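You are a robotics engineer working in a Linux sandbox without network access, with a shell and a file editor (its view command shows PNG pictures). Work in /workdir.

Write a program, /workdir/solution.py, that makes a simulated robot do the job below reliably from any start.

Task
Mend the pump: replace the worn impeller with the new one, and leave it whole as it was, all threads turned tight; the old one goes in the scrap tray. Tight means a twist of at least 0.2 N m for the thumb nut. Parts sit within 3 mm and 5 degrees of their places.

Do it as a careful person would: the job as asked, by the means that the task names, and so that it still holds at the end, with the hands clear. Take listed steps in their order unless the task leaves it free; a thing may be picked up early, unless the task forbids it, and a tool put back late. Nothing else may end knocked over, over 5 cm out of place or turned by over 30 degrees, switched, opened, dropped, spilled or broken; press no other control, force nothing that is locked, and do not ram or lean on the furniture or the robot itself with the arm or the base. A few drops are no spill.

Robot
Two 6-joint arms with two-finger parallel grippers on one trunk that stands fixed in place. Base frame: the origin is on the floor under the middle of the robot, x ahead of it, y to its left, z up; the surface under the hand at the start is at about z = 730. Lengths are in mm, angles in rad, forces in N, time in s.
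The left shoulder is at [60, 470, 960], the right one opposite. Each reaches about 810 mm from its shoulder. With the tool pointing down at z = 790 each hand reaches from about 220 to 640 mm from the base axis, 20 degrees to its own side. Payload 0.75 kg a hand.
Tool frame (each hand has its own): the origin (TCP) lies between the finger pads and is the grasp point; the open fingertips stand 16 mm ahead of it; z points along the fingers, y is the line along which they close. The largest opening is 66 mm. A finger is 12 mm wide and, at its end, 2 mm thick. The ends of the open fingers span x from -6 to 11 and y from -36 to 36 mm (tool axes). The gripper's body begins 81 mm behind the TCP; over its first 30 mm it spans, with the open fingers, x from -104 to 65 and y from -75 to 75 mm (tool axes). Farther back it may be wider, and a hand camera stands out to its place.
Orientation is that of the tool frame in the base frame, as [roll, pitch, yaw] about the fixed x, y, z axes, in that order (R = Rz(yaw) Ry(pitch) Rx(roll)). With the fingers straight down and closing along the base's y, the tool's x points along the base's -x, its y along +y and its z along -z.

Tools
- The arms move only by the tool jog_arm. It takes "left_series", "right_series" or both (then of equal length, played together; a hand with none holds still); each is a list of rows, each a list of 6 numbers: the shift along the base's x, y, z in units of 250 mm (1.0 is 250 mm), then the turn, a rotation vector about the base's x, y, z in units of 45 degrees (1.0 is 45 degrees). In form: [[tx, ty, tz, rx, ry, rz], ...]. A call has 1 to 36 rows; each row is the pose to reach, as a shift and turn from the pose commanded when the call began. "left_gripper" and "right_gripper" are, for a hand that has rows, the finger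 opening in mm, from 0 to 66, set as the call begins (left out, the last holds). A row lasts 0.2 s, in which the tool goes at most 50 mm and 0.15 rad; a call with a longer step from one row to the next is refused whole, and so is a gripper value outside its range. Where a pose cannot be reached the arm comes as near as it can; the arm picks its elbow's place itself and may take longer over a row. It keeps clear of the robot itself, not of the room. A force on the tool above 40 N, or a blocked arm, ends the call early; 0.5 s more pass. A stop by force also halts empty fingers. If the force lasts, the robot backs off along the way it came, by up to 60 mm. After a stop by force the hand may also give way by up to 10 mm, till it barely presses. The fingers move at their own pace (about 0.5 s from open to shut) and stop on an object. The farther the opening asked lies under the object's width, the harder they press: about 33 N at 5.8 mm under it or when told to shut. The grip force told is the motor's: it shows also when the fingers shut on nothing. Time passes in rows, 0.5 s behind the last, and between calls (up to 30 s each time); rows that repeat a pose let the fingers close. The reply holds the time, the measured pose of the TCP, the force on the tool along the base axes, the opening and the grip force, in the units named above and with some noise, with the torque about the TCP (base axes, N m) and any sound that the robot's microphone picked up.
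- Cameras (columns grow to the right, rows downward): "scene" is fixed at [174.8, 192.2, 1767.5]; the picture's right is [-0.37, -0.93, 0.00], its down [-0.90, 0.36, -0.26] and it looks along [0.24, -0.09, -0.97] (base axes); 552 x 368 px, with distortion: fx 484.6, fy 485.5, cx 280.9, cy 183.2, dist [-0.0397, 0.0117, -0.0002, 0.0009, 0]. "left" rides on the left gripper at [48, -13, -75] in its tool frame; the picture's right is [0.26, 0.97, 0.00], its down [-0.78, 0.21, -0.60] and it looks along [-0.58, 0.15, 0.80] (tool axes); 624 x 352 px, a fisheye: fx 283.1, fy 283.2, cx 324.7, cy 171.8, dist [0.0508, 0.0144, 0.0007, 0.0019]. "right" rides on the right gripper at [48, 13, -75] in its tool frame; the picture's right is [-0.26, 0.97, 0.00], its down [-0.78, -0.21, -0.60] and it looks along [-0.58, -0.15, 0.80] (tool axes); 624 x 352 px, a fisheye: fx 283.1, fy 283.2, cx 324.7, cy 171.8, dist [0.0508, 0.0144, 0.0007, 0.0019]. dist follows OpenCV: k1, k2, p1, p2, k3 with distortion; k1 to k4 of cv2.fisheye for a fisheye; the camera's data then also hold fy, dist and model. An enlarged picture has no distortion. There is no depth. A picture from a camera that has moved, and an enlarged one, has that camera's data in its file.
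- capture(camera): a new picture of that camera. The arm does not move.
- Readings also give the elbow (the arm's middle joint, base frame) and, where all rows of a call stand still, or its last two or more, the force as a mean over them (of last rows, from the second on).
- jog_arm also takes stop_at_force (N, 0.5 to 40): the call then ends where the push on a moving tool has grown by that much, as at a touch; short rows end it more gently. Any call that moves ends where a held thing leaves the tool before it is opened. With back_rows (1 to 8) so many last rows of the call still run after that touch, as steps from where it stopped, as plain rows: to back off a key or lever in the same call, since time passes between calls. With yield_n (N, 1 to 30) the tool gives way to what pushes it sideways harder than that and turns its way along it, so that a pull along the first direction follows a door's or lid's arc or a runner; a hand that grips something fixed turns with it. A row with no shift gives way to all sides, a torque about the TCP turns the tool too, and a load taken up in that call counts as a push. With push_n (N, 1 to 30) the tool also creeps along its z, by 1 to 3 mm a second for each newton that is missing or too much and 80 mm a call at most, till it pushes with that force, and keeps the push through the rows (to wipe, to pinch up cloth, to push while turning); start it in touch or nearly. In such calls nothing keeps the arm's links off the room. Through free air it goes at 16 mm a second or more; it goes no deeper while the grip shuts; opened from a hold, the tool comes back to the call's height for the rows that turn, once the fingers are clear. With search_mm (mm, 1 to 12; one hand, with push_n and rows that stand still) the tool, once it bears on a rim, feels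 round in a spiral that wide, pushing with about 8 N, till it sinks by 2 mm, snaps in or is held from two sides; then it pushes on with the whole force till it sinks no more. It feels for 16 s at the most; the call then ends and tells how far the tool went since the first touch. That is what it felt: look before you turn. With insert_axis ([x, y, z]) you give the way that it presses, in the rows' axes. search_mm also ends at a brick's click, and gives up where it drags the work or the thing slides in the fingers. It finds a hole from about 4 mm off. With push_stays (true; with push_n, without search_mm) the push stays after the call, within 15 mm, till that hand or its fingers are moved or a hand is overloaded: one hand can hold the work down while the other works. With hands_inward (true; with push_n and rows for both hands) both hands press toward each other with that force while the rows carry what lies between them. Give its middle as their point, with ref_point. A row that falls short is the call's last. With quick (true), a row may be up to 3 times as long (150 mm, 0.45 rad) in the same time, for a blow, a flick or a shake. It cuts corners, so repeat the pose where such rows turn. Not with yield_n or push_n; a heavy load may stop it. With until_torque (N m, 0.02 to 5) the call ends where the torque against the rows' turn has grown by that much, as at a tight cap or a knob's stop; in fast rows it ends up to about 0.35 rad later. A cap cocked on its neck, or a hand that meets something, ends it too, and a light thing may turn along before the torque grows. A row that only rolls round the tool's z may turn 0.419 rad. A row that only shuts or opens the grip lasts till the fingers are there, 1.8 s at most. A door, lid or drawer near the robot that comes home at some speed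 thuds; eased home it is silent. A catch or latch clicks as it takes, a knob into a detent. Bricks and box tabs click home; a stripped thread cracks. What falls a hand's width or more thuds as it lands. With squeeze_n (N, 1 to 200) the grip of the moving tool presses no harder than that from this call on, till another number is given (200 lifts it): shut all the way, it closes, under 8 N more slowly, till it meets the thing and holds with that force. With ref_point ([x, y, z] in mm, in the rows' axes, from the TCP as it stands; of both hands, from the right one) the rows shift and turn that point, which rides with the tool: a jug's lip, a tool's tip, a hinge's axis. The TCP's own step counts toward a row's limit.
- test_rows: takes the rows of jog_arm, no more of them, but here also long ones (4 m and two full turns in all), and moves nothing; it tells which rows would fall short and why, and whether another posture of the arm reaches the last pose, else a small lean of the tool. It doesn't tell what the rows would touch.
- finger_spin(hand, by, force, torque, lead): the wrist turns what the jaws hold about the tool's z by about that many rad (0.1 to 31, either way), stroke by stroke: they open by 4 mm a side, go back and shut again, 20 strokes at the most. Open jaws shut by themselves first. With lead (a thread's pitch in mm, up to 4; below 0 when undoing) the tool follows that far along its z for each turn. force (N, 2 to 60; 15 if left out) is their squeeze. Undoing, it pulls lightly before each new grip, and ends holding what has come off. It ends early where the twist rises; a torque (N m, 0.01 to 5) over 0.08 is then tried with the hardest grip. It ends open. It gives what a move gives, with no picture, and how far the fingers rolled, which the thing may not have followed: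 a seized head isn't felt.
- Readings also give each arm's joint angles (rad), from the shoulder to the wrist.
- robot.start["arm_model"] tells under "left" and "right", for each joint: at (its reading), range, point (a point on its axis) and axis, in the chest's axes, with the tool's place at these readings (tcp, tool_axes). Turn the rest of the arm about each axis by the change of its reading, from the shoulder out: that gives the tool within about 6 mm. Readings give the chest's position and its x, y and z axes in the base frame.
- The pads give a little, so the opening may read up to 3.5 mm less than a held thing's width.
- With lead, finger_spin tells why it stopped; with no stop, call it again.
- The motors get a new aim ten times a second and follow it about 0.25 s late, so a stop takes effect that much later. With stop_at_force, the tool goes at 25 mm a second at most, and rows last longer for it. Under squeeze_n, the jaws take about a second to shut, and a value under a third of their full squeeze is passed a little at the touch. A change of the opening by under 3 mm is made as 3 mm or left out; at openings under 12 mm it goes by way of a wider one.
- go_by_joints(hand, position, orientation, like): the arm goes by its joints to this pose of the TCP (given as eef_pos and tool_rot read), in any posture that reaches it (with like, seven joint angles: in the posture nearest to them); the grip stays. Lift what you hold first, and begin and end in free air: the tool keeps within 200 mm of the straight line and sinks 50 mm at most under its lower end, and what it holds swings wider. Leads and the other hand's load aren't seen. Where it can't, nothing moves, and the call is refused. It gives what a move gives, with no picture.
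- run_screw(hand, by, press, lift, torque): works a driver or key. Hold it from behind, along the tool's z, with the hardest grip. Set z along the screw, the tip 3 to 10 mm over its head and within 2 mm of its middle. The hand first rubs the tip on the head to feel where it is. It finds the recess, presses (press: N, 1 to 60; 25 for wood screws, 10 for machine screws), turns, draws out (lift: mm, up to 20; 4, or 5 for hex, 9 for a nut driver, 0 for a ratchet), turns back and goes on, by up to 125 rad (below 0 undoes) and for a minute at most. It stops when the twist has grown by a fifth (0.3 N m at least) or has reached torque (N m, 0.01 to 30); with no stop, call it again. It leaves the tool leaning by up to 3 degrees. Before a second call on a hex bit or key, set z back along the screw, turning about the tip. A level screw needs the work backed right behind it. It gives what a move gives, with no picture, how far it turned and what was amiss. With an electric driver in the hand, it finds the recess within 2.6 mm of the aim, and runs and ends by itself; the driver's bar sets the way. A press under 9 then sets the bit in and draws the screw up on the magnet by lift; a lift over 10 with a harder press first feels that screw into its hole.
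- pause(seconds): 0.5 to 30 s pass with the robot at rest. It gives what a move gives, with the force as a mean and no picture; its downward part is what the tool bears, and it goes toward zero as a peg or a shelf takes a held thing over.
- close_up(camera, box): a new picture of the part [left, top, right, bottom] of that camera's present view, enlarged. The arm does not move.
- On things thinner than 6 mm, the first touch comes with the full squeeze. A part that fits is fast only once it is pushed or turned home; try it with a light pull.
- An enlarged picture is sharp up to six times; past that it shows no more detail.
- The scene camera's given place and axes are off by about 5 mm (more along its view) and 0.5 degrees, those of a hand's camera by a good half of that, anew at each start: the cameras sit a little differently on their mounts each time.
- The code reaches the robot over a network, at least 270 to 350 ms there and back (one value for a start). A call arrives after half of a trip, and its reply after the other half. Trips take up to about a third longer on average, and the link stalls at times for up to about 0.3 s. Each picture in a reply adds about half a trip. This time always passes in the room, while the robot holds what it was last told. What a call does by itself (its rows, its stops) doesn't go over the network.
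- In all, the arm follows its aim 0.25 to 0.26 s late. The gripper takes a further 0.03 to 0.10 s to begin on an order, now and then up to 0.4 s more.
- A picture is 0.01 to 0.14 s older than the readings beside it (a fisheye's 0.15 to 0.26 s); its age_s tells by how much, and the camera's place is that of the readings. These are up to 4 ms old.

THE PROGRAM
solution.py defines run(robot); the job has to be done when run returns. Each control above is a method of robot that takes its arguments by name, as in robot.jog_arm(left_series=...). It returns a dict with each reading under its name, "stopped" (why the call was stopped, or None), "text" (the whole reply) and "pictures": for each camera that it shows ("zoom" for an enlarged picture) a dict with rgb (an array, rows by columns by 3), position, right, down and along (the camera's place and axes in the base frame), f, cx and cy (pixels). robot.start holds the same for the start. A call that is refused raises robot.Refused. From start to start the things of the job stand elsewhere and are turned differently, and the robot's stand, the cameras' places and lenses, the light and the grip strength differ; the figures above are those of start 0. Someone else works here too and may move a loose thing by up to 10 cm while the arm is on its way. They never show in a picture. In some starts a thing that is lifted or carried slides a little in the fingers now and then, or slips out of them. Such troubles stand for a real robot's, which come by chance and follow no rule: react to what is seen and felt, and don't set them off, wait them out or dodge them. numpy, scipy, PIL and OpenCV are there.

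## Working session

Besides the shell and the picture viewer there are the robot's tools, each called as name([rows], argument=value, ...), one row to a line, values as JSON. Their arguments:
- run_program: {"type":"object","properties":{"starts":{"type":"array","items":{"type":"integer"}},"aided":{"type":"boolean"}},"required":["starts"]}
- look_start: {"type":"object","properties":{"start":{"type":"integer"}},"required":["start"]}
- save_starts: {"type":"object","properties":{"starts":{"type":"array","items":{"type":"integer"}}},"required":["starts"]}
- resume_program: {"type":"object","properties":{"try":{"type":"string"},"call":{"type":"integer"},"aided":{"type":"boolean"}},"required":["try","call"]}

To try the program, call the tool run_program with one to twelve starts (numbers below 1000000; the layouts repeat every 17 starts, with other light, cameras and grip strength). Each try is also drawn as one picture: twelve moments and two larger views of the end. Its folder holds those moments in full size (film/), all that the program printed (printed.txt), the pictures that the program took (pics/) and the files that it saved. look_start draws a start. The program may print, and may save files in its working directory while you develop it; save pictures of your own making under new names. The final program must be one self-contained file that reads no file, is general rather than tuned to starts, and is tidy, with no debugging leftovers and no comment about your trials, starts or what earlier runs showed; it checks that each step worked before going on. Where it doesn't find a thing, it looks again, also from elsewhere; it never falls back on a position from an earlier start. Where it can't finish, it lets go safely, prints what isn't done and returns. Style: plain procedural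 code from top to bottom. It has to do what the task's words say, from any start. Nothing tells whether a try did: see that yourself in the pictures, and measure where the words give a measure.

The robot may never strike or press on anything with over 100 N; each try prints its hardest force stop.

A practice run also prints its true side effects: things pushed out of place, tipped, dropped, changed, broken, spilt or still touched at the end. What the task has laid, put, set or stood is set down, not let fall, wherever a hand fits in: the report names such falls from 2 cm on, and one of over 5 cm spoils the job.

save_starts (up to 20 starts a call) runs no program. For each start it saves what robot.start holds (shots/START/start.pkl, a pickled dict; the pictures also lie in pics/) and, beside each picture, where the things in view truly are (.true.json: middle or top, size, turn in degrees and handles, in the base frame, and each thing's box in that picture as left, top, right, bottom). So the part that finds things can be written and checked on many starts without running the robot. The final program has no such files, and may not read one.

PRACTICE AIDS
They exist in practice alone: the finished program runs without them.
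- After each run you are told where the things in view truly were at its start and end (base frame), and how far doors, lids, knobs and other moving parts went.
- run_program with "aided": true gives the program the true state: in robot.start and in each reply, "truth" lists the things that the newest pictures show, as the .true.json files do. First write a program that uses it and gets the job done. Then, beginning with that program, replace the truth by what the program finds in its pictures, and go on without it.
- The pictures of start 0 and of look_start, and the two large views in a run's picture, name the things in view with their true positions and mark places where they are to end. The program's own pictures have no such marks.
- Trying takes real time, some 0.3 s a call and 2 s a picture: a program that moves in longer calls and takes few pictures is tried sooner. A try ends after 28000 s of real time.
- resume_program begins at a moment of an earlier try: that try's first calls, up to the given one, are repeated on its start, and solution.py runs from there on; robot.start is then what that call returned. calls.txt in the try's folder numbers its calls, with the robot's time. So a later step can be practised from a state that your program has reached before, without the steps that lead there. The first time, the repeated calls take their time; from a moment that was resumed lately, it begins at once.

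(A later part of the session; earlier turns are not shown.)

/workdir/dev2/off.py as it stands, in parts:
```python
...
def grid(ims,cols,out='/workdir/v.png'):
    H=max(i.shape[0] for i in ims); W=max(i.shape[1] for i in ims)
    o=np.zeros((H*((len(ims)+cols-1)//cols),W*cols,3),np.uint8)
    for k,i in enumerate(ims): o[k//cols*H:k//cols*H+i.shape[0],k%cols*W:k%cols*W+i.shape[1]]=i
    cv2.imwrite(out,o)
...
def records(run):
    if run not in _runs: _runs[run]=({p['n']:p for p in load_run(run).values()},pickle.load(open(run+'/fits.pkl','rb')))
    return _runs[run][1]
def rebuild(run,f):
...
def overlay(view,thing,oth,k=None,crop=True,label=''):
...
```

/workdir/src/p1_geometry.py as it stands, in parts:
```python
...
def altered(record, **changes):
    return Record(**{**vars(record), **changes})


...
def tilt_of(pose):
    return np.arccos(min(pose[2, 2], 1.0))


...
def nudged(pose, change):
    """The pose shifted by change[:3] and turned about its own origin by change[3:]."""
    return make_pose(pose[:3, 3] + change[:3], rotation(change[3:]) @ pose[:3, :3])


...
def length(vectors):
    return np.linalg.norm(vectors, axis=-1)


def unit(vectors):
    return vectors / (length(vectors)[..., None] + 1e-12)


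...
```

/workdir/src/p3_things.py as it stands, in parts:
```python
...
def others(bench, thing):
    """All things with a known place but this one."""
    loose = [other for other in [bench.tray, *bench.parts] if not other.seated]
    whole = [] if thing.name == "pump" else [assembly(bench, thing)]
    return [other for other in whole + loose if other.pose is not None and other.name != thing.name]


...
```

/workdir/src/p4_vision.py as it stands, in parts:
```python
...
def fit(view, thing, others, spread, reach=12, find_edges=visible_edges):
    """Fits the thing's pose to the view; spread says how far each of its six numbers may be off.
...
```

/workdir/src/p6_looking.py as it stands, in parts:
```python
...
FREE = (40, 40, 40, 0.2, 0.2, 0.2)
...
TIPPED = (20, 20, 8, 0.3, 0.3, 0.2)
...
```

```bash
cd /workdir && cat dev2/wrap.py | head -120; cat dev2/pic.py dev2/ov.py dev2/off.py dev2/lg.sh
```

```text
# ================================================================ DEV ONLY
import pickle, time, traceback, os, copy
np.set_printoptions(precision=2, suppress=True, linewidth=170)
LOG, FITS = [], []
DEV = Record(n=0, t=0, fits=0, draw=False, last=None, bench=None)
D6 = np.array([1, 1, 1, 57.3, 57.3, 57.3])


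class Proxy:
    def __init__(s, robot):
        s.r = robot; s.start = robot.start; s.Refused = robot.Refused
        s.note('start', {}, robot.start)
    def note(s, name, kw, r):
        DEV.t = r.get('t', DEV.t); DEV.last = r
        d = {k: v for k, v in r.items() if k not in ('pictures',)}
        d['pictures'] = {c: {k: v for k, v in p.items() if k != 'rgb'} for c, p in r.get('pictures', {}).items()}
        for p in r.get('pictures', {}).values(): p['n'] = DEV.n
        LOG.append(dict(n=DEV.n, name=name, kw=kw, r=d))
        if r.get('stopped'): say('STOP', r['stopped'])
        for line in r.get('text', '').split('\n'):
            if name != 'start' and any(w in line for w in ('sound', 'reach', 'heard', 'slip', 'slid', 'left the')): say('TEXT', line)
    def __getattr__(s, name):
        if name.startswith('__'): raise AttributeError(name)
        f = getattr(s.r, name)
        def g(**kw):
            r = f(**kw); DEV.n += 1; s.note(name, kw, r); return r
        return g


def say(*a):
    with open('dev.txt', 'a') as f: print('[%d %.0fs]' % (DEV.n, DEV.t), *a, file=f)


def tr(name):
    name = name.split()[-1] if 'impeller' not in name else name
    return [(*t['centre'], t['yaw'], t['tilt']) for t in DEV.last.get('truth', []) if 'centre' in t and t['name'].endswith(name)]


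def p6(T):
    return '(%.1f %.1f %.1f | h %.1f tilt %.1f %.1f)' % (*T[:3, 3], np.degrees(heading_of(T) if T[2, 2] > 0 else np.arctan2(-T[1, 0], -T[0, 0])), *np.degrees(T[:2, 2]))


_make_view = make_view
def make_view(picture, *a, **k):
    v = _make_view(picture, *a, **k); v.n = picture.get('n', 0); return v


_fit = fit
def fit(view, thing, others, spread, reach=12, find_edges=visible_edges):
    r = _fit(view, thing, others, spread, reach, find_edges); DEV.fits += 1
    name = getattr(thing, 'name', 'fingers')
    say('  fit', DEV.fits, name, 'share %.2f n %d' % (r.share, r.count), p6(r.pose), 'moved', difference(r.pose, thing.pose) * D6, tr(name) or '')
    b = DEV.bench
    if b is not None and name != 'fingers':
        FITS.append(dict(k=DEV.fits, n=view.n, name=name, pose=thing.pose.copy(), spread=spread, reach=reach, view=view.pose.copy(), result=r, truth=tr(name),
                         fingers=[(f.pose.copy()) for f in view.hiding if f.name == 'fingers'], widths=(b.left.width, b.right.width), held=[a.held and a.held.name for a in (b.left, b.right)],
                         state={t.name: (None if t.pose is None else t.pose.copy(), t.seated, (np.eye(4) if t.seat is None else t.seat.copy())) for t in [b.pump, b.tray, *b.parts]}))
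    return r


def _st(arm): return 'F %s T %s w %.1f %.0f' % (arm.force, arm.torque, arm.width, arm.squeeze)
_move, _settle, _roll, _feel, _setf, _cal, _mb = move, settle, roll, feel_for_hole, set_fingers, calibrate, make_bench
def make_bench(robot):
    DEV.bench = _mb(robot); return DEV.bench
def move(arm, goal, *a, **k):
    r = _move(arm, goal, *a, **k)
    say('    move', arm.side, p6(goal), 'off', -difference(goal, tool_pose(arm)) * D6, _st(arm))
    return r
def settle(arm, goal, *a, **k):
    n = DEV.n; r = _settle(arm, goal, *a, **k)
    say('    settle', DEV.n - n, 'off', -difference(goal, tool_pose(arm)) * D6, 'trim', arm.trim * 1e3)
    return r
def roll(arm, end, opening=None, *a, **k):
    r = _roll(arm, end, opening, *a, **k); say('    roll %.3f at %.3f' % (end, arm.joints[5]), opening, tool_pose(arm)[:3, 3] - DEV.bench.pump.pose[:3, 3], _st(arm)); return r
def feel_for_hole(arm, goal, *a):
    r = _feel(arm, goal, *a); say('    FEEL', a, 'off', -difference(goal, tool_pose(arm)) * D6, _st(arm)); return r
def set_fingers(arm, opening, *a):
    r = _setf(arm, opening, *a); say('    fingers', opening, _st(arm)); return r
def calibrate(arm, bench):
    _cal(arm, bench); say('calib', arm.side, np.degrees(arm.offsets), arm.shift, difference(arm.mount, arm.given_mount) * D6)


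def _traced(name):
    f = globals()[name]
    def g(*a, **k):
        say(name.upper(), *[getattr(x, 'name', None) or x.side for x in a if hasattr(x, 'name') or hasattr(x, 'side')])
        try: return f(*a, **k)
        except RuntimeError as e:
            if not hasattr(e, 'told'): say('TROUBLE in', name, e); e.told = 1
            raise
    globals()[name] = g
for _n in ('pick', 'park', 'scrap', 'insert', 'install', 'undo', 'tighten', 'search', 'set_down', 'check_grasp', 'spot_from_afar', 'spot_from_hand', 'recover', 'is_on_seat', 'press_home', 'pull_tight', 'fasten', 'take_off', 'take_off_nut', 'survey', 'withdraw'):
    if _n in globals(): _traced(_n)


def checkpoint(tag, bench):
    keep = bench.robot
    for a in (bench, bench.left, bench.right): a.robot = None
    pickle.dump((DEV.n, bench), open('state_%s.pkl' % tag, 'wb'))
    for a in (bench, bench.left, bench.right): a.robot = keep
    say('CHECKPOINT', tag, 'call', DEV.n)


_attempt = attempt
def attempt(bench, step, *a):
    DEV.step = getattr(DEV, 'step', -1) + 1
    checkpoint('%02d' % DEV.step, bench)
    return _attempt(bench, step, *a)


def restore(path, robot):
    DEV.n, bench = pickle.load(open(path, 'rb'))
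    for a in (bench, bench.left, bench.right): a.robot = robot; a.barred = []
    DEV.bench = bench
    bench.strainer.solids = make_strainer().solids
    for t in (bench.pump, bench.tray, *bench.parts): t.rolls = t.seat is not None and not t.heavy
    return bench

exec(open('/workdir/dev2/off.py').read())
# pic.py run:n,n ... -> raw pictures by call number
ims=[]
for a in sys.argv[1:]:
    run,ks=a.split(':'); run='runs/'+run; records(run); P=_runs[run][0]
    for k in ks.split(','):
        p=P[int(k)]; im=cv2.imread(p['file']); s=min(624/im.shape[1],368/im.shape[0]); im=cv2.resize(im,None,fx=s,fy=s,interpolation=cv2.INTER_AREA)
        cv2.putText(im,'%s %s'%(run[5:],k),(3,14),cv2.FONT_HERSHEY_SIMPLEX,.45,(0,255,255),1); ims.append(im)
grid(ims,2 if len(ims)<5 else 3)
exec(open('/workdir/dev2/off.py').read())
# usage: ov.py run:k,k run:k ...
ims=[]
for a in sys.argv[1:]:
    run,ks=a.split(':'); run='runs/'+run
    for k in ks.split(','):
        f=[f for f in records(run) if f['k']==int(k)][0]; r=refit(run,f,True); ims.append(r.im); print(run,k,f['name'],'%.2f'%r.share,r.count,r.moved)
grid(ims,4)
# offline helpers: load pictures of a run as views
import glob,pickle,json,os,sys
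exec(''.join(open(f).read() for f in sorted(glob.glob('/workdir/src/p*.py'))))
np.set_printoptions(precision=2,suppress=True,linewidth=170)
def load_run(run):
    L=pickle.load(open(run+'/log.pkl','rb'))
    files=sorted(glob.glob(run+'/pics/*.png'),key=lambda f:int(os.path.basename(f).split('_')[0]))
    files=[f for f in files if not os.path.basename(f).startswith('000')]
    P=[l for l in L[1:] if l['r']['pictures']]
    assert len(P)==len(files),(len(P),len(files))
    out={}; w={}
    for l in L:
        for s in('left','right'):
            if s+'_grip_width' in l['r']: w[s]=l['r'][s+'_grip_width']
        l['w']=dict(w)
    for l,f in zip(P,files):
        p=dict(list(l['r']['pictures'].values())[0]); p['file']=f; p['w']=l['w']; p['n']=l['n']; p['camera']=l['kw']['camera']; p['truth']=l['r'].get('truth')
        out[int(os.path.basename(f).split('_')[0])]=p
    return out
def rgb(p):
    p=dict(p); p['rgb']=cv2.imread(p['file'])[:,:,::-1].copy(); return p
def arm_view(arm,p):
    p=rgb(p); arm.width=p['w'][arm.side]
    tool=make_pose(-arm.camera_shift)@given_pose(p)@inverse(arm.given_mount)
    arm.joints=joints_for(arm,tool)
    return hand_view(arm,p)
def rectify(view,centre,half,px=8,tick=5):
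    s=np.arange(-half*px,half*px+1)/px
    g=np.stack([*np.meshgrid(-s,-s)[::-1],np.zeros((len(s),)*2)],-1)+centre
    im=np.clip(255*(np.clip(sample(view.image,project(view,g)),0,255)/255)**0.7,0,255).astype(np.uint8)[:,:,::-1].copy()
    for k in range(-(half//tick)*tick,half+1,tick):
        c=int((k+half)*px); m=int(half*px)
        cv2.line(im,(c,m-4),(c,m+4),(0,0,255) if k%(2*tick)==0 else (255,0,0),1); cv2.line(im,(m-4,c),(m+4,c),(0,0,255) if k%(2*tick)==0 else (255,0,0),1)
    return im
def circ(view,centre,r0,dr=1.2):
    """fit a level circle at centre height: returns centre shift and radius"""
    c=np.array(centre,float); r=r0
    for it in range(3):
        d=np.c_[circle(1,120),np.zeros(120)]; o=np.arange(-dr,dr+1e-6,dr/30)
        pts=c+d[:,None]*(r+o)[None,:,None]
        uv=project(view,pts); pr=sample(view.image,uv); s=length(pr[:,2:]-pr[:,:-2]); k=s.argmax(1); e=o[1:-1][k]; w=np.minimum(s.max(1),np.percentile(s.max(1),60))*in_picture(view,uv[:,30])*(k>0)*(k<len(o)-3)
        w=w*np.isinf(cast(view.hiding,view.pose[:3,3],unit(pts[:,30]-view.pose[:3,3]))[0])
        A=np.c_[d[:,:2],np.ones(120)]; x=np.zeros(3)
        for sc in (1,.5,.25,.12,.12):
            ww=w/(1+((e-A@x)/sc)**2)**2; x=np.linalg.solve(A.T@(A*ww[:,None])+1e-6*np.eye(3),A.T@(ww*e))
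        c[:2]+=x[:2]; r+=x[2]
    return np.r_[c[:2]-np.array(centre)[:2],r,np.mean((np.abs(e-A@x)<.15)&(w>0))]
def grid(ims,cols,out='/workdir/v.png'):
    H=max(i.shape[0] for i in ims); W=max(i.shape[1] for i in ims)
    o=np.zeros((H*((len(ims)+cols-1)//cols),W*cols,3),np.uint8)
    for k,i in enumerate(ims): o[k//cols*H:k//cols*H+i.shape[0],k%cols*W:k%cols*W+i.shape[1]]=i
    cv2.imwrite(out,o)
class _R:
    start=pickle.load(open('/workdir/shots/0/start.pkl','rb'))
_runs={}
def records(run):
    if run not in _runs: _runs[run]=({p['n']:p for p in load_run(run).values()},pickle.load(open(run+'/fits.pkl','rb')))
    return _runs[run][1]
def rebuild(run,f):
    records(run); p=rgb(_runs[run][0][f['n']]); b=make_bench(_R)
    for t in [b.pump,b.tray,*b.parts]:
        t.pose,t.seated,seat=f['state'][t.name]
        if hasattr(t,'seat'): t.seat=seat
    b.ground=make_ground(b.pump.pose); hid=[]
    for T in f['fingers']:
        g=make_fingers(f['widths'][p['camera']=='right']); g.pose=T; hid.append(g)
    v=make_view(p,f['view'],hid); v.camera=p['camera']; v.file=p['file']
    t=assembly(b) if f['name']=='pump' else [t for t in [b.tray,*b.parts] if t.name==f['name']][0]
    return v,b,Record(**{**vars(t),'pose':f['pose']})
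def overlay(view,thing,oth,k=None,crop=True,label=''):
    k=k or (2 if view.grain==1 else 1)
    im=cv2.resize((255*(np.clip(view.image,0,255)/255)**.75).astype(np.uint8),None,fx=k,fy=k,interpolation=cv2.INTER_CUBIC)
    e=visible_edges(view,thing,oth)
    if len(e.points):
        uv=project(view,carried(thing.pose,e.points)); tg,w=match_edges(view,uv,e,2)
        for u,t,n,ww in zip(uv,tg,e.normals,w):
            good=ww>0 and abs((t-u)@n)<view.grain
            cv2.circle(im,tuple(np.round(((u+.5)*k-.5)*16).astype(int).tolist()),24,(0,255,0) if good else (255,0,0),-1,cv2.LINE_AA,4)
        if crop:
            lo=np.maximum(uv.min(0)*k-30,0).astype(int); hi=(uv.max(0)*k+30).astype(int); im=im[lo[1]:hi[1],lo[0]:hi[0]]
            s=460/max(im.shape[:2]); im=cv2.resize(im,None,fx=s,fy=s,interpolation=cv2.INTER_AREA if s<1 else cv2.INTER_CUBIC)
    im=im[:,:,::-1].copy(); cv2.putText(im,label,(3,14),cv2.FONT_HERSHEY_SIMPLEX,.45,(0,255,255),1); return im
def refit(run,f,draw=False,spread=None):
    v,b,t=rebuild(run,f); oth=[b.ground,*others(b,t)]
    r=best_fit(v,b,t,[t.pose],spread or f['spread'])
    r.moved=difference(r.pose,t.pose)*[1,1,1,57.3,57.3,57.3] if hasattr(r,'pose') else np.zeros(6)
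    if draw: r.im=overlay(v,Record(**{**vars(t),'pose':getattr(r,'pose',t.pose)}),oth,label='%s #%d %.2f n%d'%(run[5:],f['k'],r.share,r.count))
    return r
#!/bin/bash
# lg.sh run from to [pattern-to-drop]
awk -F'[][ ]' -v a=$2 -v b=$3 '($2>=a&&$2<=b)' /workdir/runs/$1/dev.txt | grep -v -E "\] +(${4:-xxx}) " | sed -E 's/ +/ /g; s/ [0-9]+s\]/]/; s/\.0([,)])/\1/g' | cut -c1-${W:-170}
```

```bash
cd /workdir && python3 dev2/pic.py 059_start181:62,64,68 >/dev/null; cp v.png v2.png; W=150 dev2/lg.sh 059_start181 66 140 "settle" | awk '!/ fit / || ($0 ~ /share (0\.[6-9]|1\.)/)' | cut -c1-130 | head -70
```

```text
[66] move left (391.2 94.4 963.0 | h 59.6 tilt 17.8 30.3) off [-0.63 -0.37 0.05 -0.15 0.43 0.02] F [-3.9 7.7 -3.2] T [-0.1 0. -0.0
[67] move left (391.2 94.4 919.6 | h 59.6 tilt 17.8 30.3) off [-0.33 -0.57 -1.07 -0.19 0.19 0.05] F [ 2. -4.1 1.6] T [ 0.05 -0.04 
[68] TROUBLE in pick the right thumb nut is not where it was
[68] RECOVER
[69] fingers 66.0 F [ 1.2 -2.9 0.8] T [ 0.04 -0.01 -0.02] w 65.8 0
[69] SEARCH right thumb nut
[69] SPOT_FROM_HAND left right thumb nut
[70] move left (355.3 145.9 964.0 | h -49.3 tilt 0.0 0) off [ 0.94 -0.32 -1.43 -0.04 -0.16 0.04] F [ 4. -2.5 1.2] T [ 0.05 0.12 -0
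[74] fit 155 right thumb nut share 0.91 n 69 (392.3 102.4 874.4 | h -171.9 tilt 2.4 -2) moved [ 6.5 -4.33 -3.49 -2.19 -2.26 8.01] 
[74] fit 178 right thumb nut share 0.72 n 48 (388.2 104.9 874.1 | h -42.1 tilt 21.4 -10.9) moved [ 5.63 -2.9 -3.01 -1.48 1.15 -5.1
[74] fit 179 right thumb nut share 0.60 n 50 (391.0 97.3 872.4 | h 114.6 tilt 11.2 22) moved [ 7.19 -6.75 -4.75 1.42 1.83 4.24] [(
[74] fit 180 right thumb nut share 0.82 n 63 (392.7 102.1 873.7 | h -100.2 tilt 0.7 -0.3) moved [ 4.82 -1.87 -3.45 -19.74 -16.96 7
[75] fit 182 pump share 0.79 n 508 (432.4 135.9 742.1 | h -0.5 tilt -0.0 -0) moved [-0.09 0.16 0.19 0.01 -0.03 -0.11] [(436, 130, 
[75] TAKE_OFF_NUT right thumb nut
[75] TAKE_OFF right thumb nut
[75] PARK left right thumb nut
[75] PICK left right thumb nut
[76] move left (387.3 98.1 963.4 | h 36.6 tilt 28.2 21) off [-0.9 0.27 -1.53 0.1 0.33 0.18] F [ 0.2 -2.2 -1.2] T [0.04 0.04 0.05] 
[77] move left (387.3 98.1 919.1 | h 36.6 tilt 28.2 21) off [ 0.1 -0.9 0.24 -0.21 0.06 0.15] F [ 2.8 -4.5 -0.7] T [0.06 0.07 0.06]
[78] TROUBLE in pick the right thumb nut is not where it was
[78] RECOVER
[79] fingers 66.0 F [ 1.6 -4.7 0.5] T [0.01 0.07 0.04] w 65.8 0
[79] SEARCH right thumb nut
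[79] SPOT_FROM_HAND left right thumb nut
[80] move left (353.2 147.9 964.0 | h -49.3 tilt 0.0 0) off [ 0.22 0.19 1.46 -0.04 -0.32 0.07] F [ 0.2 0.6 -1.1] T [-0.11 -0.06 -0
[85] fit 296 right thumb nut share 0.95 n 72 (392.4 102.5 874.3 | h 172.7 tilt 2.6 -2.1) moved [ 5.94 -3.33 -3.83 -1.92 -2.76 -7.3
[86] fit 297 pump share 0.79 n 507 (432.6 135.9 742.0 | h -0.5 tilt -0.0 -0) moved [ 0.24 0.08 -0.12 0.01 -0.02 0.02] [(436, 130, 
[86] TAKE_OFF_NUT right thumb nut
[86] TAKE_OFF right thumb nut
[86] PARK left right thumb nut
[86] PICK left right thumb nut
[87] move left (387.4 98.2 965.9 | h 36.7 tilt 28.2 21) off [-1.35 0.9 -0.18 0.28 0.26 0.07] F [-1.3 5.9 -1.5] T [-0.11 -0.03 -0.0
[88] move left (387.4 98.2 919.0 | h 36.7 tilt 28.2 21) off [-0.33 -0.67 0.09 -0.14 0.12 -0.15] F [-0.1 -0.4 -1.2] T [-0.06 -0.04 
[89] TROUBLE in pick the right thumb nut is not where it was
[89] RECOVER
[90] fingers 66.0 F [-0.4 -0.7 -0.4] T [-0.06 -0.04 -0.07] w 65.8 0
[90] SEARCH right thumb nut
[90] SPOT_FROM_HAND left right thumb nut
[91] move left (353.3 148.0 964.0 | h -49.3 tilt 0.0 0) off [ 0.73 0.5 -1.43 0.25 -0.04 -0.01] F [-0.1 -0.4 -0.9] T [-0.04 -0.11 -
[96] fit 411 right thumb nut share 0.88 n 67 (392.5 102.5 874.0 | h 172.3 tilt 2.4 -2.2) moved [ 5.97 -3.4 -3.93 -1.99 -2.59 -7.71
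[96] fit 433 right thumb nut share 0.61 n 44 (388.8 106.5 873.5 | h -170.7 tilt 18.2 -20.2) moved [ 2.36 -2.86 -3.72 3.07 -16.07 9
[96] fit 434 right thumb nut share 0.69 n 48 (388.1 106.1 874.1 | h -29.3 tilt 21.5 -16.1) moved [ 4.84 -0.94 -3.13 -10.95 2.76 3.
[96] fit 435 right thumb nut share 0.63 n 53 (391.3 98.3 872.9 | h 112.6 tilt 9.6 18.8) moved [ 6.85 -4.86 -4.3 -1.75 4.08 3.01] [
[96] fit 436 right thumb nut share 0.69 n 58 (394.4 100.9 873.8 | h -97.2 tilt -6.5 6) moved [ 5.85 -2.32 -3.41 -12.29 -10.92 11.0
[96] fit 437 right thumb nut share 0.62 n 53 (395.9 104.0 874.6 | h 33.4 tilt -20.0 -5.8) moved [ 6.2 -3.02 -2.59 0.49 -4.07 -3.56
[97] fit 438 pump share 0.78 n 500 (432.4 135.9 742.0 | h -0.4 tilt -0.0 -0) moved [-0.19 -0.01 0.05 0.02 -0.04 0.01] [(436, 130, 
[97] TAKE_OFF_NUT right thumb nut
[97] TAKE_OFF right thumb nut
[97] PARK left right thumb nut
[97] PICK left right thumb nut
[98] move left (390.0 96.1 963.2 | h 65.3 tilt 14.7 31.9) off [ 0.15 -0.23 -1.88 -0.04 0.06 0.16] F [ 4.2 -8.8 0.6] T [0.09 0.04 0
[99] move left (390.0 96.1 918.7 | h 65.3 tilt 14.7 31.9) off [-0.03 -0.88 -0.19 -0.22 0.02 -0.23] F [ 3.5 -5.7 0.7] T [0.06 0.08 
[100] TROUBLE in pick the right thumb nut is not where it was
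[100] RECOVER
[101] fingers 66.0 F [ 1.9 -3.2 0.3] T [-0.06 0.01 0. ] w 65.8 0
[101] SEARCH right thumb nut
[101] SPOT_FROM_HAND left right thumb nut
[103] move left (353.3 148.0 964.0 | h -49.3 tilt 0.0 0) off [ 0.89 -0.61 1.26 -0.12 -0.24 -0.18] F [ 2. -3.9 1.4] T [0.11 0.04 0.
[108] fit 552 right thumb nut share 0.95 n 72 (392.1 102.8 874.3 | h 172.6 tilt 2.4 -2) moved [ 5.28 -3.18 -3.73 -1.89 -2.51 -7.42
[109] fit 553 pump share 0.81 n 521 (432.2 136.1 742.1 | h -0.4 tilt -0.0 -0) moved [-0.21 0.15 0.04 0. -0.02 0.07] [(436, 130, 80
[109] TAKE_OFF_NUT right thumb nut
[109] TAKE_OFF right thumb nut
[109] PARK left right thumb nut
[109] PICK left right thumb nut
[110] move left (387.1 98.4 964.7 | h 36.7 tilt 28.2 21) off [-0.91 0.76 -1.79 0.22 0.2 0.12] F [ 0.2 -1.5 0.6] T [0.04 0. 0.02] w
[111] move left (387.1 98.4 919.0 | h 36.7 tilt 28.2 21) off [-0.3 -0.3 0.66 -0.06 0.03 -0.02] F [ 1.7 -2.6 0.3] T [ 0.07 -0.05 0.
[112] TROUBLE in pick the right thumb nut is not where it was
[112] RECOVER
[113] fingers 66.0 F [ 1.3 -1.8 -0.3] T [0.04 0.01 0.01] w 65.8 0
[113] SEARCH right thumb nut
```

View /workdir/v2.png

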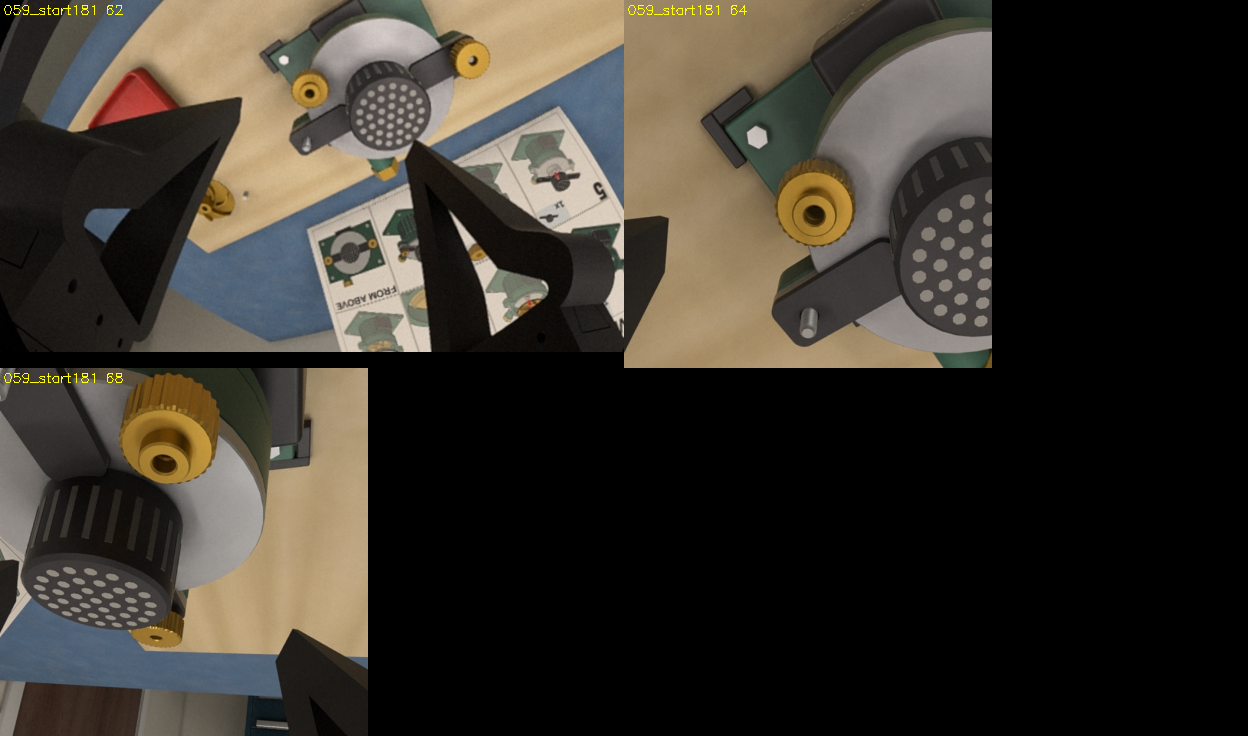

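```bash
cd /workdir && cat > dev2/t_181.py <<'EOF'
exec(open('/workdir/dev2/off.py').read())
run='runs/059_start181'
F={f['k']:f for f in records(run)}
f=F[68]; v,b,t=rebuild(run,f); oth=[b.ground,*others(b,t)]
P=f['result'].pose; eye=v.pose[:3,3]; ray=unit(P[:3,3]-eye); print(eye,P[:3,3],length(P[:3,3]-eye), np.sqrt(np.diag(f['result'].covariance)))
ims=[]
for d in (0,4,8,12,16,20):
    p=nudged(P,[*ray*d,0,0,0])
    for sp in ((20,20,.3,.3,.3,.2),TIPPED,FREE):
        r=fit(v,altered(t,pose=p),oth,sp)
        print(d,sp[2],'%.2f'%r.share,r.count,r.pose[:3,3],'%.0f'%np.degrees(tilt_of(r.pose)))
    r=fit(v,altered(t,pose=p),oth,(20,20,.3,.3,.3,.2))
    if d in(0,16): ims.append(overlay(v,altered(t,pose=r.pose),oth,k=3))
f=F[70]; v,b,t=rebuild(run,f); oth=[b.ground,*others(b,t)]
for d in (0,4,8,12,16,20):
    p=nudged(P,[*ray*d,0,0,0]); r=fit(v,altered(t,pose=p),oth,TIPPED); print(d,'%.2f'%r.share,r.count,r.pose[:3,3],'%.0f'%np.degrees(tilt_of(r.pose)))
    if d in(0,16): ims.append(overlay(v,altered(t,pose=r.pose),oth,k=2))
grid(ims,4)
EOF
python3 dev2/t_181.py
```

```text
[ 345.78  144.14 1038.99] [394.4  100.43 874.92] 176.61586755184328 [1.87 1.68 6.31 0.03 0.03 0.11]
0 0.3 0.87 66 [394.4  100.43 874.92] 178
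0 8 0.96 73 [396.67  98.41 867.27] 178
0 40 0.99 75 [397.09  98.02 865.83] 178
4 0.3 0.99 75 [395.5   99.44 871.21] 178
4 8 0.99 75 [397.04  98.07 866.01] 178
4 40 0.97 74 [397.09  98.03 865.83] 178
8 0.3 0.96 74 [396.59  98.46 867.49] 178
8 8 0.97 74 [397.08  98.03 865.88] 178
8 40 0.99 75 [397.1   98.02 865.81] 178
12 0.3 0.95 73 [397.67  97.49 863.78] 178
12 8 0.99 75 [397.11  98.   865.75] 178
12 40 0.99 75 [397.1   98.02 865.79] 178
16 0.3 0.74 56 [398.75  96.6  860.08] 176
16 8 0.97 74 [397.15  97.98 865.65] 178
16 40 0.97 74 [397.09  98.02 865.84] 178
20 0.3 0.74 52 [399.71  95.64 856.35] 174
20 8 0.97 74 [397.19  97.95 865.51] 178
20 40 0.99 75 [397.1   98.01 865.81] 178
0 0.20 18 [398.16  96.11 872.53] 175
4 0.25 24 [398.19  97.22 869.52] 170
8 0.84 71 [398.16  97.33 861.24] 179
12 0.76 66 [398.11  97.16 861.4 ] 179
16 0.82 71 [398.17  97.37 861.19] 179
20 0.84 73 [398.17  97.36 861.19] 179
```

View /workdir/v.png

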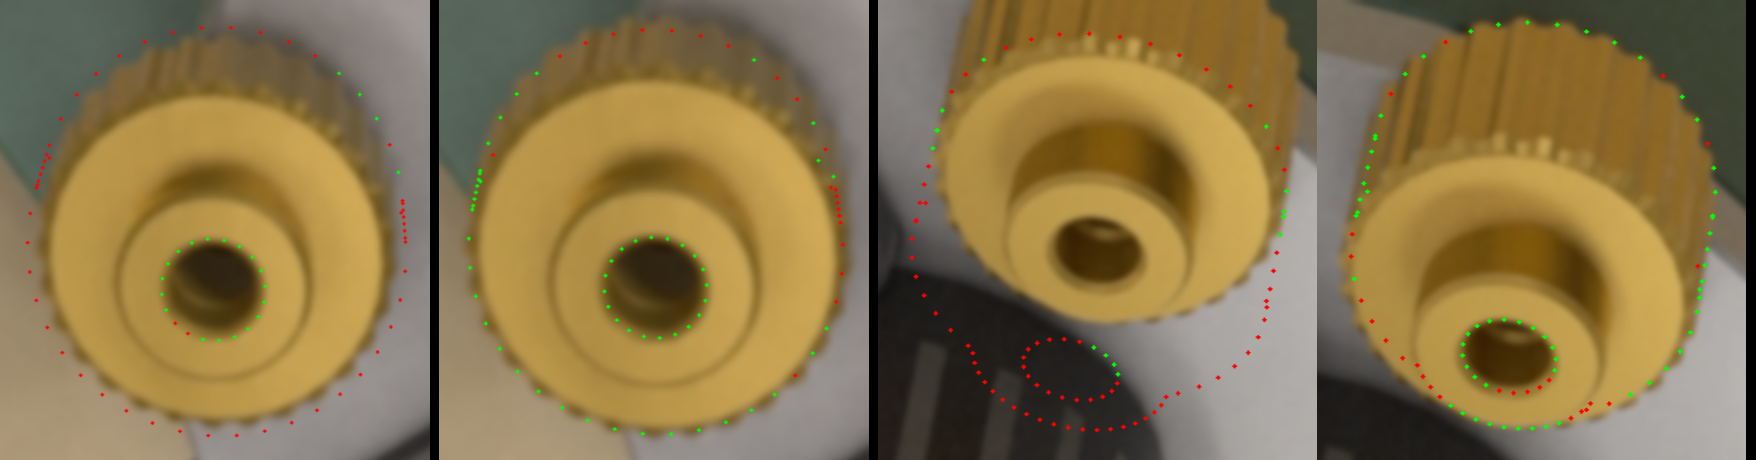

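```bash
cd /workdir && W=175 dev2/lg.sh 059_start183 505 590 "xxx" | awk '!/ fit / || ($0 ~ /share (0\.[7-9]|1\.)/)' | sed -E 's/ F \[.*//' | cut -c1-175 | head -90
```

```text
[505] move left (438.2 59.2 914.5 | h -48.5 tilt 0.0 0) off [ 0. -0.21 -0.88 0.12 0.07 -0.12]
[505] IS_ON_SEAT left right thumb nut
[506] fit 506 pump share 0.79 n 280 (438.6 125.2 741.9 | h -0.5 tilt 0.0 -0) moved [-0.02 -0.03 -0.12 0.02 0.02 -0.11] [(437, 129, 802, -90, 0)]
[507] fit 507 right thumb nut share 0.96 n 68 (437.4 59.8 850.1 | h -0.5 tilt -0.4 0.6) moved [-0.66 0.62 0.17 -0.57 -0.35 -0. ] [(235, 313, 743, 1, 90), (429, 63, 858, 137, 0
[507] CHECKPOINT 12 call 507
[507] FASTEN left thumb nut
[507] INSTALL left thumb nut
[507] PARK left left thumb nut
[507] PICK left left thumb nut
[508] move left (437.9 58.7 924.0 | h -48.5 tilt -0.1 0.1) off [ 0.01 -0.42 0.83 -0.04 0.09 -0.06]
[509] move left (247.9 317.0 924.0 | h 48.7 tilt -23.2 -26.4) off [ 1.51 -0.9 0.14 0.18 -0.25 0.04]
[510] move left (247.9 317.0 792.3 | h 48.7 tilt -23.2 -26.4) off [ 0.87 0.28 -0.89 0. -0. 0.12]
[511] fit 508 left thumb nut share 0.83 n 58 (243.3 317.5 739.5 | h -1.4 tilt 2.1 -56.6) moved [ 0.42 -2.26 0.99 -1.12 2.15 -2.22] [(235, 313, 743, 1, 90), (429, 63, 858, 137,
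[512] move left (248.0 314.7 767.5 | h 48.7 tilt -23.2 -26.4) off [-0.03 1.06 -0.5 0.16 -0.11 0.27]
[513] move left (248.0 314.7 751.5 | h 48.7 tilt -23.2 -26.4) off [-0.31 0.33 4.01 -0.44 -0.69 -0.75]
[517] settle 4 off [-0.05 -0.37 4.36 -0. -0.66 -0.17] trim [ 4.72 3.98 3.75 4.42 -3.47 4.39]
[518] fingers 0
[519] fingers 39
[520] move left (246.1 313.2 766.8 | h 47.9 tilt -22.9 -25.8) off [-0.29 -0.38 -2.59 0.32 0.29 0.22]
[521] move left (246.1 313.2 796.8 | h 47.9 tilt -22.9 -25.8) off [ 0.47 -0.95 -2.79 0.15 0.34 0.34]
[521] TROUBLE in pick the fingers missed the left thumb nut
[521] RECOVER
[522] fingers 66.0
[523] move left (246.5 312.2 814.0 | h 48.5 tilt -23.0 -25.8) off [-1.9 -0.75 -1.46 0.14 0.62 0.25]
[524] move left (244.6 311.4 924.0 | h 49.2 tilt -23.4 -25.8) off [-1.36 -0.04 -2.49 0.12 0.69 -0.02]
[524] FASTEN left thumb nut
[524] INSTALL left thumb nut
[524] PARK left left thumb nut
[524] PICK left left thumb nut
[525] move left (243.6 309.6 921.5 | h -95.0 tilt 0.0 0) off [ 0.15 -1.13 -1.1 -0.15 -0.06 0.12]
[526] TEXT left hand out of reach, approached as far as the arm can: row 7 (row 7: the arm would meet the robot's body; short by 10.0 mm and 0.0 rad)
[527] TROUBLE in pick the left arm fell short: out of reach
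[527] RECOVER
[528] fingers 66.0
[529] move left (243.5 308.3 831.7 | h -95.1 tilt 0.2 -0.3) off [-2.69 0.63 -1.61 -0.09 0.29 -0.11]
[530] move left (240.8 308.9 924.0 | h -95.2 tilt -0.1 -0.4) off [-3.49 -0.05 -1.89 0.03 0.23 0. ]
[530] FASTEN left thumb nut
[530] INSTALL left thumb nut
[530] PARK left left thumb nut
[530] PICK left left thumb nut
[532] move left (243.6 309.6 922.1 | h 76.9 tilt 0.0 0) off [-0.27 -0.34 -1.08 -0.01 0.11 0.01]
[533] TEXT left hand out of reach, approached as far as the arm can: row 7 (row 7: the arm would meet the robot's body; short by 10.0 mm and 0.0 rad)
[534] TROUBLE in pick the left arm fell short: out of reach
[534] RECOVER
[535] fingers 66.0
[536] move left (243.8 308.5 833.9 | h 76.8 tilt 0.1 -0.3) off [-1.47 -0.05 -0.91 0. 0.23 -0.05]
[537] move left (242.4 308.4 924.0 | h 76.7 tilt -0.1 -0.2) off [-1.02 0.32 -0.78 -0.22 0.44 -0.06]
[537] FASTEN left thumb nut
[537] INSTALL left thumb nut
[537] PARK left left thumb nut
[537] PICK left left thumb nut
[538] move left (248.1 314.7 923.2 | h 48.3 tilt -23.4 -26.2) off [ 0.64 -0.16 0.46 0.11 -0.07 -0.04]
[539] move left (248.1 314.7 793.5 | h 48.3 tilt -23.4 -26.2) off [-0.59 0.16 0.05 0.19 0.18 -0.2 ]
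[540] fit 536 left thumb nut share 0.81 n 58 (240.6 315.8 740.5 | h 8.5 tilt 16.3 -54.8) moved [-2.64 -1.78 0.95 4.02 5.34 13.92] [(235, 312, 743, 16, 90), (429, 63, 858, 137,
[541] move left (247.6 314.4 814.0 | h 48.4 tilt -23.6 -26) off [-0.16 -0.04 -1.97 0.01 0.31 0.05]
[542] move left (242.9 308.1 814.0 | h -38.0 tilt 0.0 0) off [ 0.68 -2.05 0.92 -0.25 -0.18 0.1 ]
[543] move left (242.9 308.1 796.1 | h -38.0 tilt 0.0 0) off [ 0.56 -1.99 2.57 -0.36 -0.31 0.21]
[544] fit 564 left thumb nut share 0.88 n 66 (240.9 316.0 742.2 | h -164.7 tilt 15.1 -55.3) moved [ 0.27 0.24 1.75 4.4 0.4 -1.2 ] [(235, 312, 743, 16, 90), (429, 63, 858, 137,
[545] TEXT left hand out of reach, approached as far as the arm can: row 2 (row 2: the arm would meet the robot's body; short by 10.0 mm and 0.0 rad)
[546] TROUBLE in pick the left arm fell short: out of reach
[546] RECOVER
[547] fingers 47.1
[548] move left (243.7 305.2 814.8 | h -37.8 tilt 0.5 -0.3) off [-1.53 1.79 -1.69 0.34 0.1 0.13]
[549] move left (242.2 307.0 924.0 | h -37.7 tilt 0.4 0) off [-2.42 0.72 -1.59 0.16 0.08 0.14]
[549] FASTEN left thumb nut
[549] INSTALL left thumb nut
[549] PARK left left thumb nut
[549] PICK left left thumb nut
[550] move left (243.0 308.3 797.2 | h -20.8 tilt 0.0 0) off [ 0.31 -2.3 1.04 -0.13 -0.4 0.04]
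[551] fit 565 left thumb nut share 0.84 n 67 (240.2 315.9 743.7 | h -164.1 tilt 15.7 -55.1) moved [-0.67 -0.14 1.5 0.53 -1.13 0.57] [(235, 312, 743, 16, 90), (429, 63, 858, 13
[551] fit 578 left thumb nut share 0.82 n 65 (239.8 315.9 744.8 | h 23.1 tilt 15.8 -55.1) moved [-3.2 -0.41 2.56 -0.49 0.96 16.02] [(235, 312, 743, 16, 90), (429, 63, 858, 137
[552] move left (242.4 308.2 772.7 | h -20.9 tilt 0.0 0) off [ 1.36 -1.15 0.24 0. -0.32 0.27]
[553] TEXT left hand out of reach, approached as far as the arm can: row 2 (row 2: the arm would meet the robot's body; short by 7.0 mm and 0.0 rad)
[554] TROUBLE in pick the left arm fell short: out of reach
[554] RECOVER
[555] fingers 47.1
[556] move left (244.1 307.4 788.4 | h -20.8 tilt 0.3 -0) off [-1.62 1.2 -1.26 0.44 0.25 0.14]
[557] move left (242.4 308.6 924.0 | h -20.6 tilt 0.1 0.4) off [-1.49 0.79 -1.1 -0.1 0.38 0.08]
[557] FASTEN left thumb nut
[557] INSTALL left thumb nut
[557] PARK left left thumb nut
[557] PICK left left thumb nut
[558] move left (242.4 308.2 922.9 | h 65.0 tilt 0.0 0) off [-0.3 -0.23 -0.25 -0.02 0.27 0.12]
[559] TEXT left hand out of reach, approached as far as the arm can: row 7 (row 7: the arm would meet the robot's body; short by 10.0 mm and 0.0 rad)
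[560] TROUBLE in pick the left arm fell short: out of reach
[560] RECOVER
[561] fingers 66.0
[562] move left (243.1 308.0 834.7 | h 64.5 tilt -0.1 -0.2) off [-2.42 1.79 -0.68 0.3 0.16 0.01]
[563] move left (240.7 309.8 924.0 | h 64.5 tilt -0.2 0.1) off [-2.17 0.56 -1.11 -0.01 0.31 -0.45]
[563] FASTEN left thumb nut
```

```bash
cd /workdir && W=175 dev2/lg.sh 059_start183 512 520 "xxx" | cut -c1-175;  W=175 dev2/lg.sh 059_start183 568 580 "fit" | cut -c1-175; python3 dev2/pic.py 059_start183:511,540,544,551
```

```text
[512] move left (248.0 314.7 767.5 | h 48.7 tilt -23.2 -26.4) off [-0.03 1.06 -0.5 0.16 -0.11 0.27] F [-1.9 1.9 -0.2] T [ 0.04 -0.01 0.04] w 39.1 0
[513] move left (248.0 314.7 751.5 | h 48.7 tilt -23.2 -26.4) off [-0.31 0.33 4.01 -0.44 -0.69 -0.75] F [-4.2 3.9 15. ] T [-0.22 -0.25 0.01] w 38.4 0
[517] settle 4 off [-0.05 -0.37 4.36 -0. -0.66 -0.17] trim [ 4.72 3.98 3.75 4.42 -3.47 4.39]
[518] fingers 0 F [-2.8 1.4 9.1] T [-0.03 0.08 -0.01] w 21.1 33
[519] fingers 39 F [-4.6 0.3 6.6] T [-0.08 0.06 -0.14] w 38.4 0
[520] move left (246.1 313.2 766.8 | h 47.9 tilt -22.9 -25.8) off [-0.29 -0.38 -2.59 0.32 0.29 0.22] F [-0.8 0.2 -1.5] T [ 0.05 -0.1 0.01] w 39.1 0
[568] move left (244.0 308.1 834.7 | h -78.3 tilt 0.1 -0) off [-1.03 1.08 -1.3 0.25 0.03 0.07] F [ 0.1 -0.4 -1.4] T [0.09 0.1 0.02] w 66.0 0
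[569] move left (242.9 309.2 924.0 | h -78.2 tilt 0.1 0.2) off [-1.97 0.66 -0.82 0.1 0.21 0. ] F [ 0.2 -0.9 -1.4] T [0.02 0.1 0.03] w 66.0 0
[569] FASTEN left thumb nut
[569] INSTALL left thumb nut
[569] PARK left left thumb nut
[569] PICK left left thumb nut
[570] move left (248.2 311.6 923.2 | h 30.6 tilt -30.2 -17.9) off [ 0.54 0.04 -0.74 -0.02 0.04 -0.23] F [-1.8 0. -0.5] T [0.01 0.01 0. ] w 66.0 0
[571] move left (248.2 311.6 796.4 | h 30.6 tilt -30.2 -17.9) off [ 3.34 -0.85 -0.13 -0.05 -0.48 -0.05] F [-0.7 -0.9 -0.2] T [ 0.04 -0.11 0.04] w 66.0 0
[573] move left (249.1 311.9 771.5 | h 30.8 tilt -30.2 -18) off [ 0.89 -0.45 -0.53 -0.15 -0.19 -0.2 ] F [-0.7 0.1 0.3] T [-0.01 0.01 -0.02] w 39.1 0
[574] move left (249.1 311.9 755.5 | h 30.8 tilt -30.2 -18) off [ 0.26 0.21 0.74 0.06 -0.3 0.11] F [-2.7 0.8 1.1] T [-0.02 0.01 -0.05] w 39.1 0
[574] settle 0 off [ 0.26 0.21 0.74 0.06 -0.3 0.11] trim [-0.43 -0.24 1.93 1.03 1.31 -1.5 ]
[575] fingers 0 F [ 0.9 1. -0.1] T [ 0.04 -0.02 -0.01] w 15.6 33
[576] fingers 39 F [-2.3 0.6 0.9] T [ 0.05 -0.13 0.03] w 39.4 0
[577] move left (249.8 311.4 768.4 | h 30.7 tilt -29.8 -18.3) off [ 0.64 -0.06 -2.26 0.11 0.1 -0.04] F [ 3.1 -1.1 -2.7] T [ 0.02 0.1 -0.07] w 39.4 0
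[578] move left (249.8 311.4 798.4 | h 30.7 tilt -29.8 -18.3) off [ 1.09 -0.16 -1.68 -0.04 -0.01 -0.07] F [ 3.3 -1.4 -0.9] T [ 0.02 -0.01 0. ] w 66.0 0
[578] TROUBLE in pick the fingers missed the left thumb nut
[578] CHECKPOINT 13 call 578
[578] WITHDRAW
[579] move left (250.9 311.3 924.0 | h 30.6 tilt -29.9 -18.3) off [-2.54 0.97 -2.68 0.08 0.27 0.06] F [-0.4 0.5 -1.2] T [0.01 0.03 0. ] w 66.0 0
[580] move left (330.0 600.0 1010.0 | h 25.8 tilt 0.0 0) off [-1.88 -1.69 -0.18 -0.01 0.28 -0.08] F [-2.6 -0.2 -2.6] T [ 0.1 -0.1 -0.05] w 66.0 0
```

View /workdir/v.png

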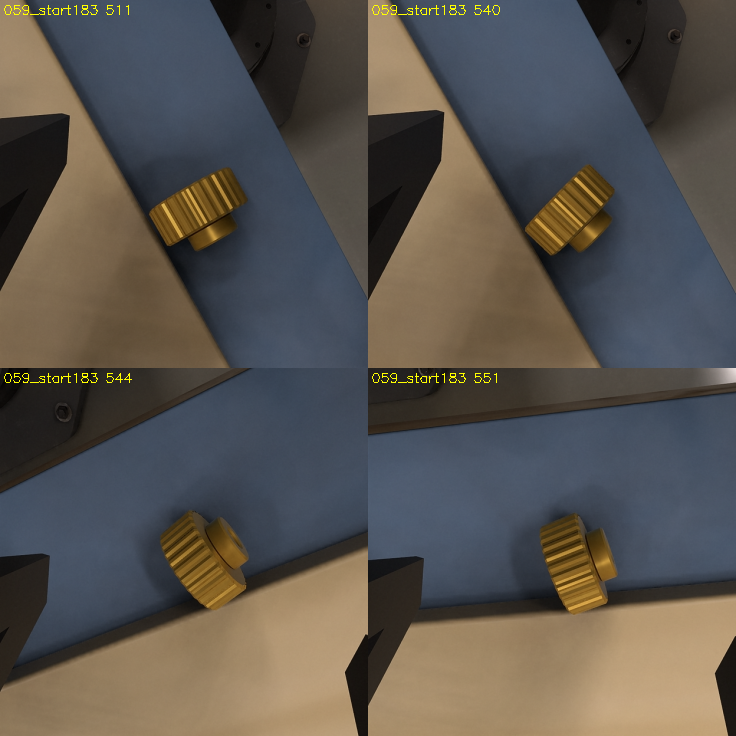

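```bash
cd /workdir && ls runs/059_start180; cat runs/059_start180/printed.txt; grep -n -E "TEXT|DROP|TROUBLE|CHECKPOINT|FOUND" runs/059_start180/dev.txt | cut -c1-200
```

```text
calls.txt
dev.txt
film
film.png
fits.pkl
log.pkl
pics
printed.txt
solution.py
state_00.pkl
state_01.pkl
state_02.pkl
state_03.pkl
state_04.pkl
state_05.pkl
state_06.pkl
state_07.pkl
state_08.pkl
state_09.pkl
state_10.pkl
state_11.pkl
state_12.pkl
state_13.pkl
Trouble: the left thumb nut slipped out of the fingers.
Trouble: the cover slipped out of the fingers.
Trouble: the worn impeller slipped out of the fingers.
Trouble: the worn impeller is not where it was.
Trouble: the new impeller slipped out of the fingers.
Trouble: the hub cap slipped out of the fingers.
Trouble: the hub cap is not where it was.
Trouble: the hub cap is not where it was.
Trouble: the cover slipped out of the fingers.
Trouble: the right thumb nut slipped out of the fingers.
Trouble: the right thumb nut slipped out of the fingers.
The pump is mended.
1:[0 0s] CHECKPOINT 00 call 0
28:[19 45s] CHECKPOINT 01 call 19
127:[127 267s] CHECKPOINT 02 call 127
172:[166 374s] DROP left thumb nut row 10 from (0.4 65.7 157.1 | h -0.1 tilt 0.4 -0.5)
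173:[168 377s] TROUBLE in park the left thumb nut slipped out of the fingers
208:[173 381s] FOUND left thumb nut (494.8 160.0 857.0 | h -0.3 tilt 24.7 15.0) tilt 30 [(483.0, 148.0, 865.0, 152.0, 32), (410.0, 258.0, 750.0, -154.0, 0)]
236:[196 432s] CHECKPOINT 03 call 196
265:[217 478s] CHECKPOINT 04 call 217
279:[228 504s] DROP cover row 25 from (21.3 120.7 152.9 | h 0.0 tilt -0.1 0.3)
280:[230 507s] TROUBLE in park the cover slipped out of the fingers
304:[233 511s] FOUND cover (523.2 209.7 744.3 | h 13.1 tilt 0.0 0.0) tilt 0 [(508.0, 196.0, 759.0, -78.0, 4)]
306:[233 511s] CHECKPOINT 05 call 233
317:[240 530s] TEXT heard: pop
334:[252 553s] CHECKPOINT 06 call 252
346:[261 572s] DROP worn impeller row 8 from (-0.8 0.0 111.9 | h 0.0 tilt 0.0 -0.2)
347:[263 574s] TROUBLE in pick the worn impeller slipped out of the fingers
368:[268 582s] FOUND worn impeller (493.2 94.9 820.6 | h 0.1 tilt 0.0 0.0) tilt 0 [(479.0, 80.0, 831.0, -91.0, 0)]
432:[309 668s] TROUBLE in pick the worn impeller is not where it was
487:[341 732s] CHECKPOINT 07 call 341
501:[349 748s] DROP new impeller row 14 from (77.7 -320.7 151.9 | h 2.3 tilt 0.2 0.2)
502:[350 750s] TEXT heard: thud
503:[351 751s] TROUBLE in park the new impeller slipped out of the fingers
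510:[354 755s] FOUND new impeller (571.5 -228.8 744.7 | h -2.4 tilt 0.0 0.0) tilt 0 [(552.0, -245.0, 753.0, 6.0, 0)]
572:[407 859s] CHECKPOINT 08 call 407
588:[418 892s] DROP hub cap row 0 from (72.4 191.9 139.0 | h 121.4 tilt 20.0 53.1)
589:[419 894s] TEXT heard: thud
592:[421 904s] TROUBLE in insert the hub cap slipped out of the fingers
626:[425 909s] FOUND hub cap (583.2 323.9 748.2 | h -2.1 tilt 3.0 55.0) tilt 74 [(568.0, 314.0, 751.0, -10.0, 90)]
660:[428 923s] TROUBLE in pick the hub cap is not where it was
776:[457 988s] TROUBLE in set_down the hub cap is not where it was
877:[522 1129s] TEXT heard: snap
887:[528 1137s] CHECKPOINT 09 call 528
905:[538 1164s] DROP cover row 18 from (32.7 133.6 152.0 | h 9.6 tilt 0.3 3.1)
906:[539 1165s] TEXT heard: thud
907:[540 1166s] TROUBLE in park the cover slipped out of the fingers
931:[543 1173s] FOUND cover (527.9 237.5 743.4 | h 15.5 tilt 0.0 0.0) tilt 0 [(513.0, 224.0, 758.0, -76.0, 3)]
997:[591 1278s] CHECKPOINT 10 call 591
1030:[615 1329s] CHECKPOINT 11 call 615
1046:[625 1360s] DROP right thumb nut row 0 from (-81.1 168.3 136.1 | h 95.4 tilt 28.7 48.4)
1047:[626 1362s] TEXT heard: thud
1050:[627 1367s] TROUBLE in insert the right thumb nut slipped out of the fingers
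1086:[632 1371s] FOUND right thumb nut (427.7 291.6 763.8 | h -180.0 tilt 1.8 -0.2) tilt 178 [(437.0, 314.0, 750.0, 98.0, 0), (415.0, 276.0, 750.0, 13.0, 180)]
1100:[641 1396s] TEXT heard: thud
1101:[641 1396s] TEXT stopped in row 8 (left hand): the held thing left the tool; the commanded pose is now the measured one
1102:[642 1397s] TROUBLE in park the right thumb nut slipped out of the fingers
1360:[825 1780s] CHECKPOINT 12 call 825
1447:[903 1961s] CHECKPOINT 13 call 903
```

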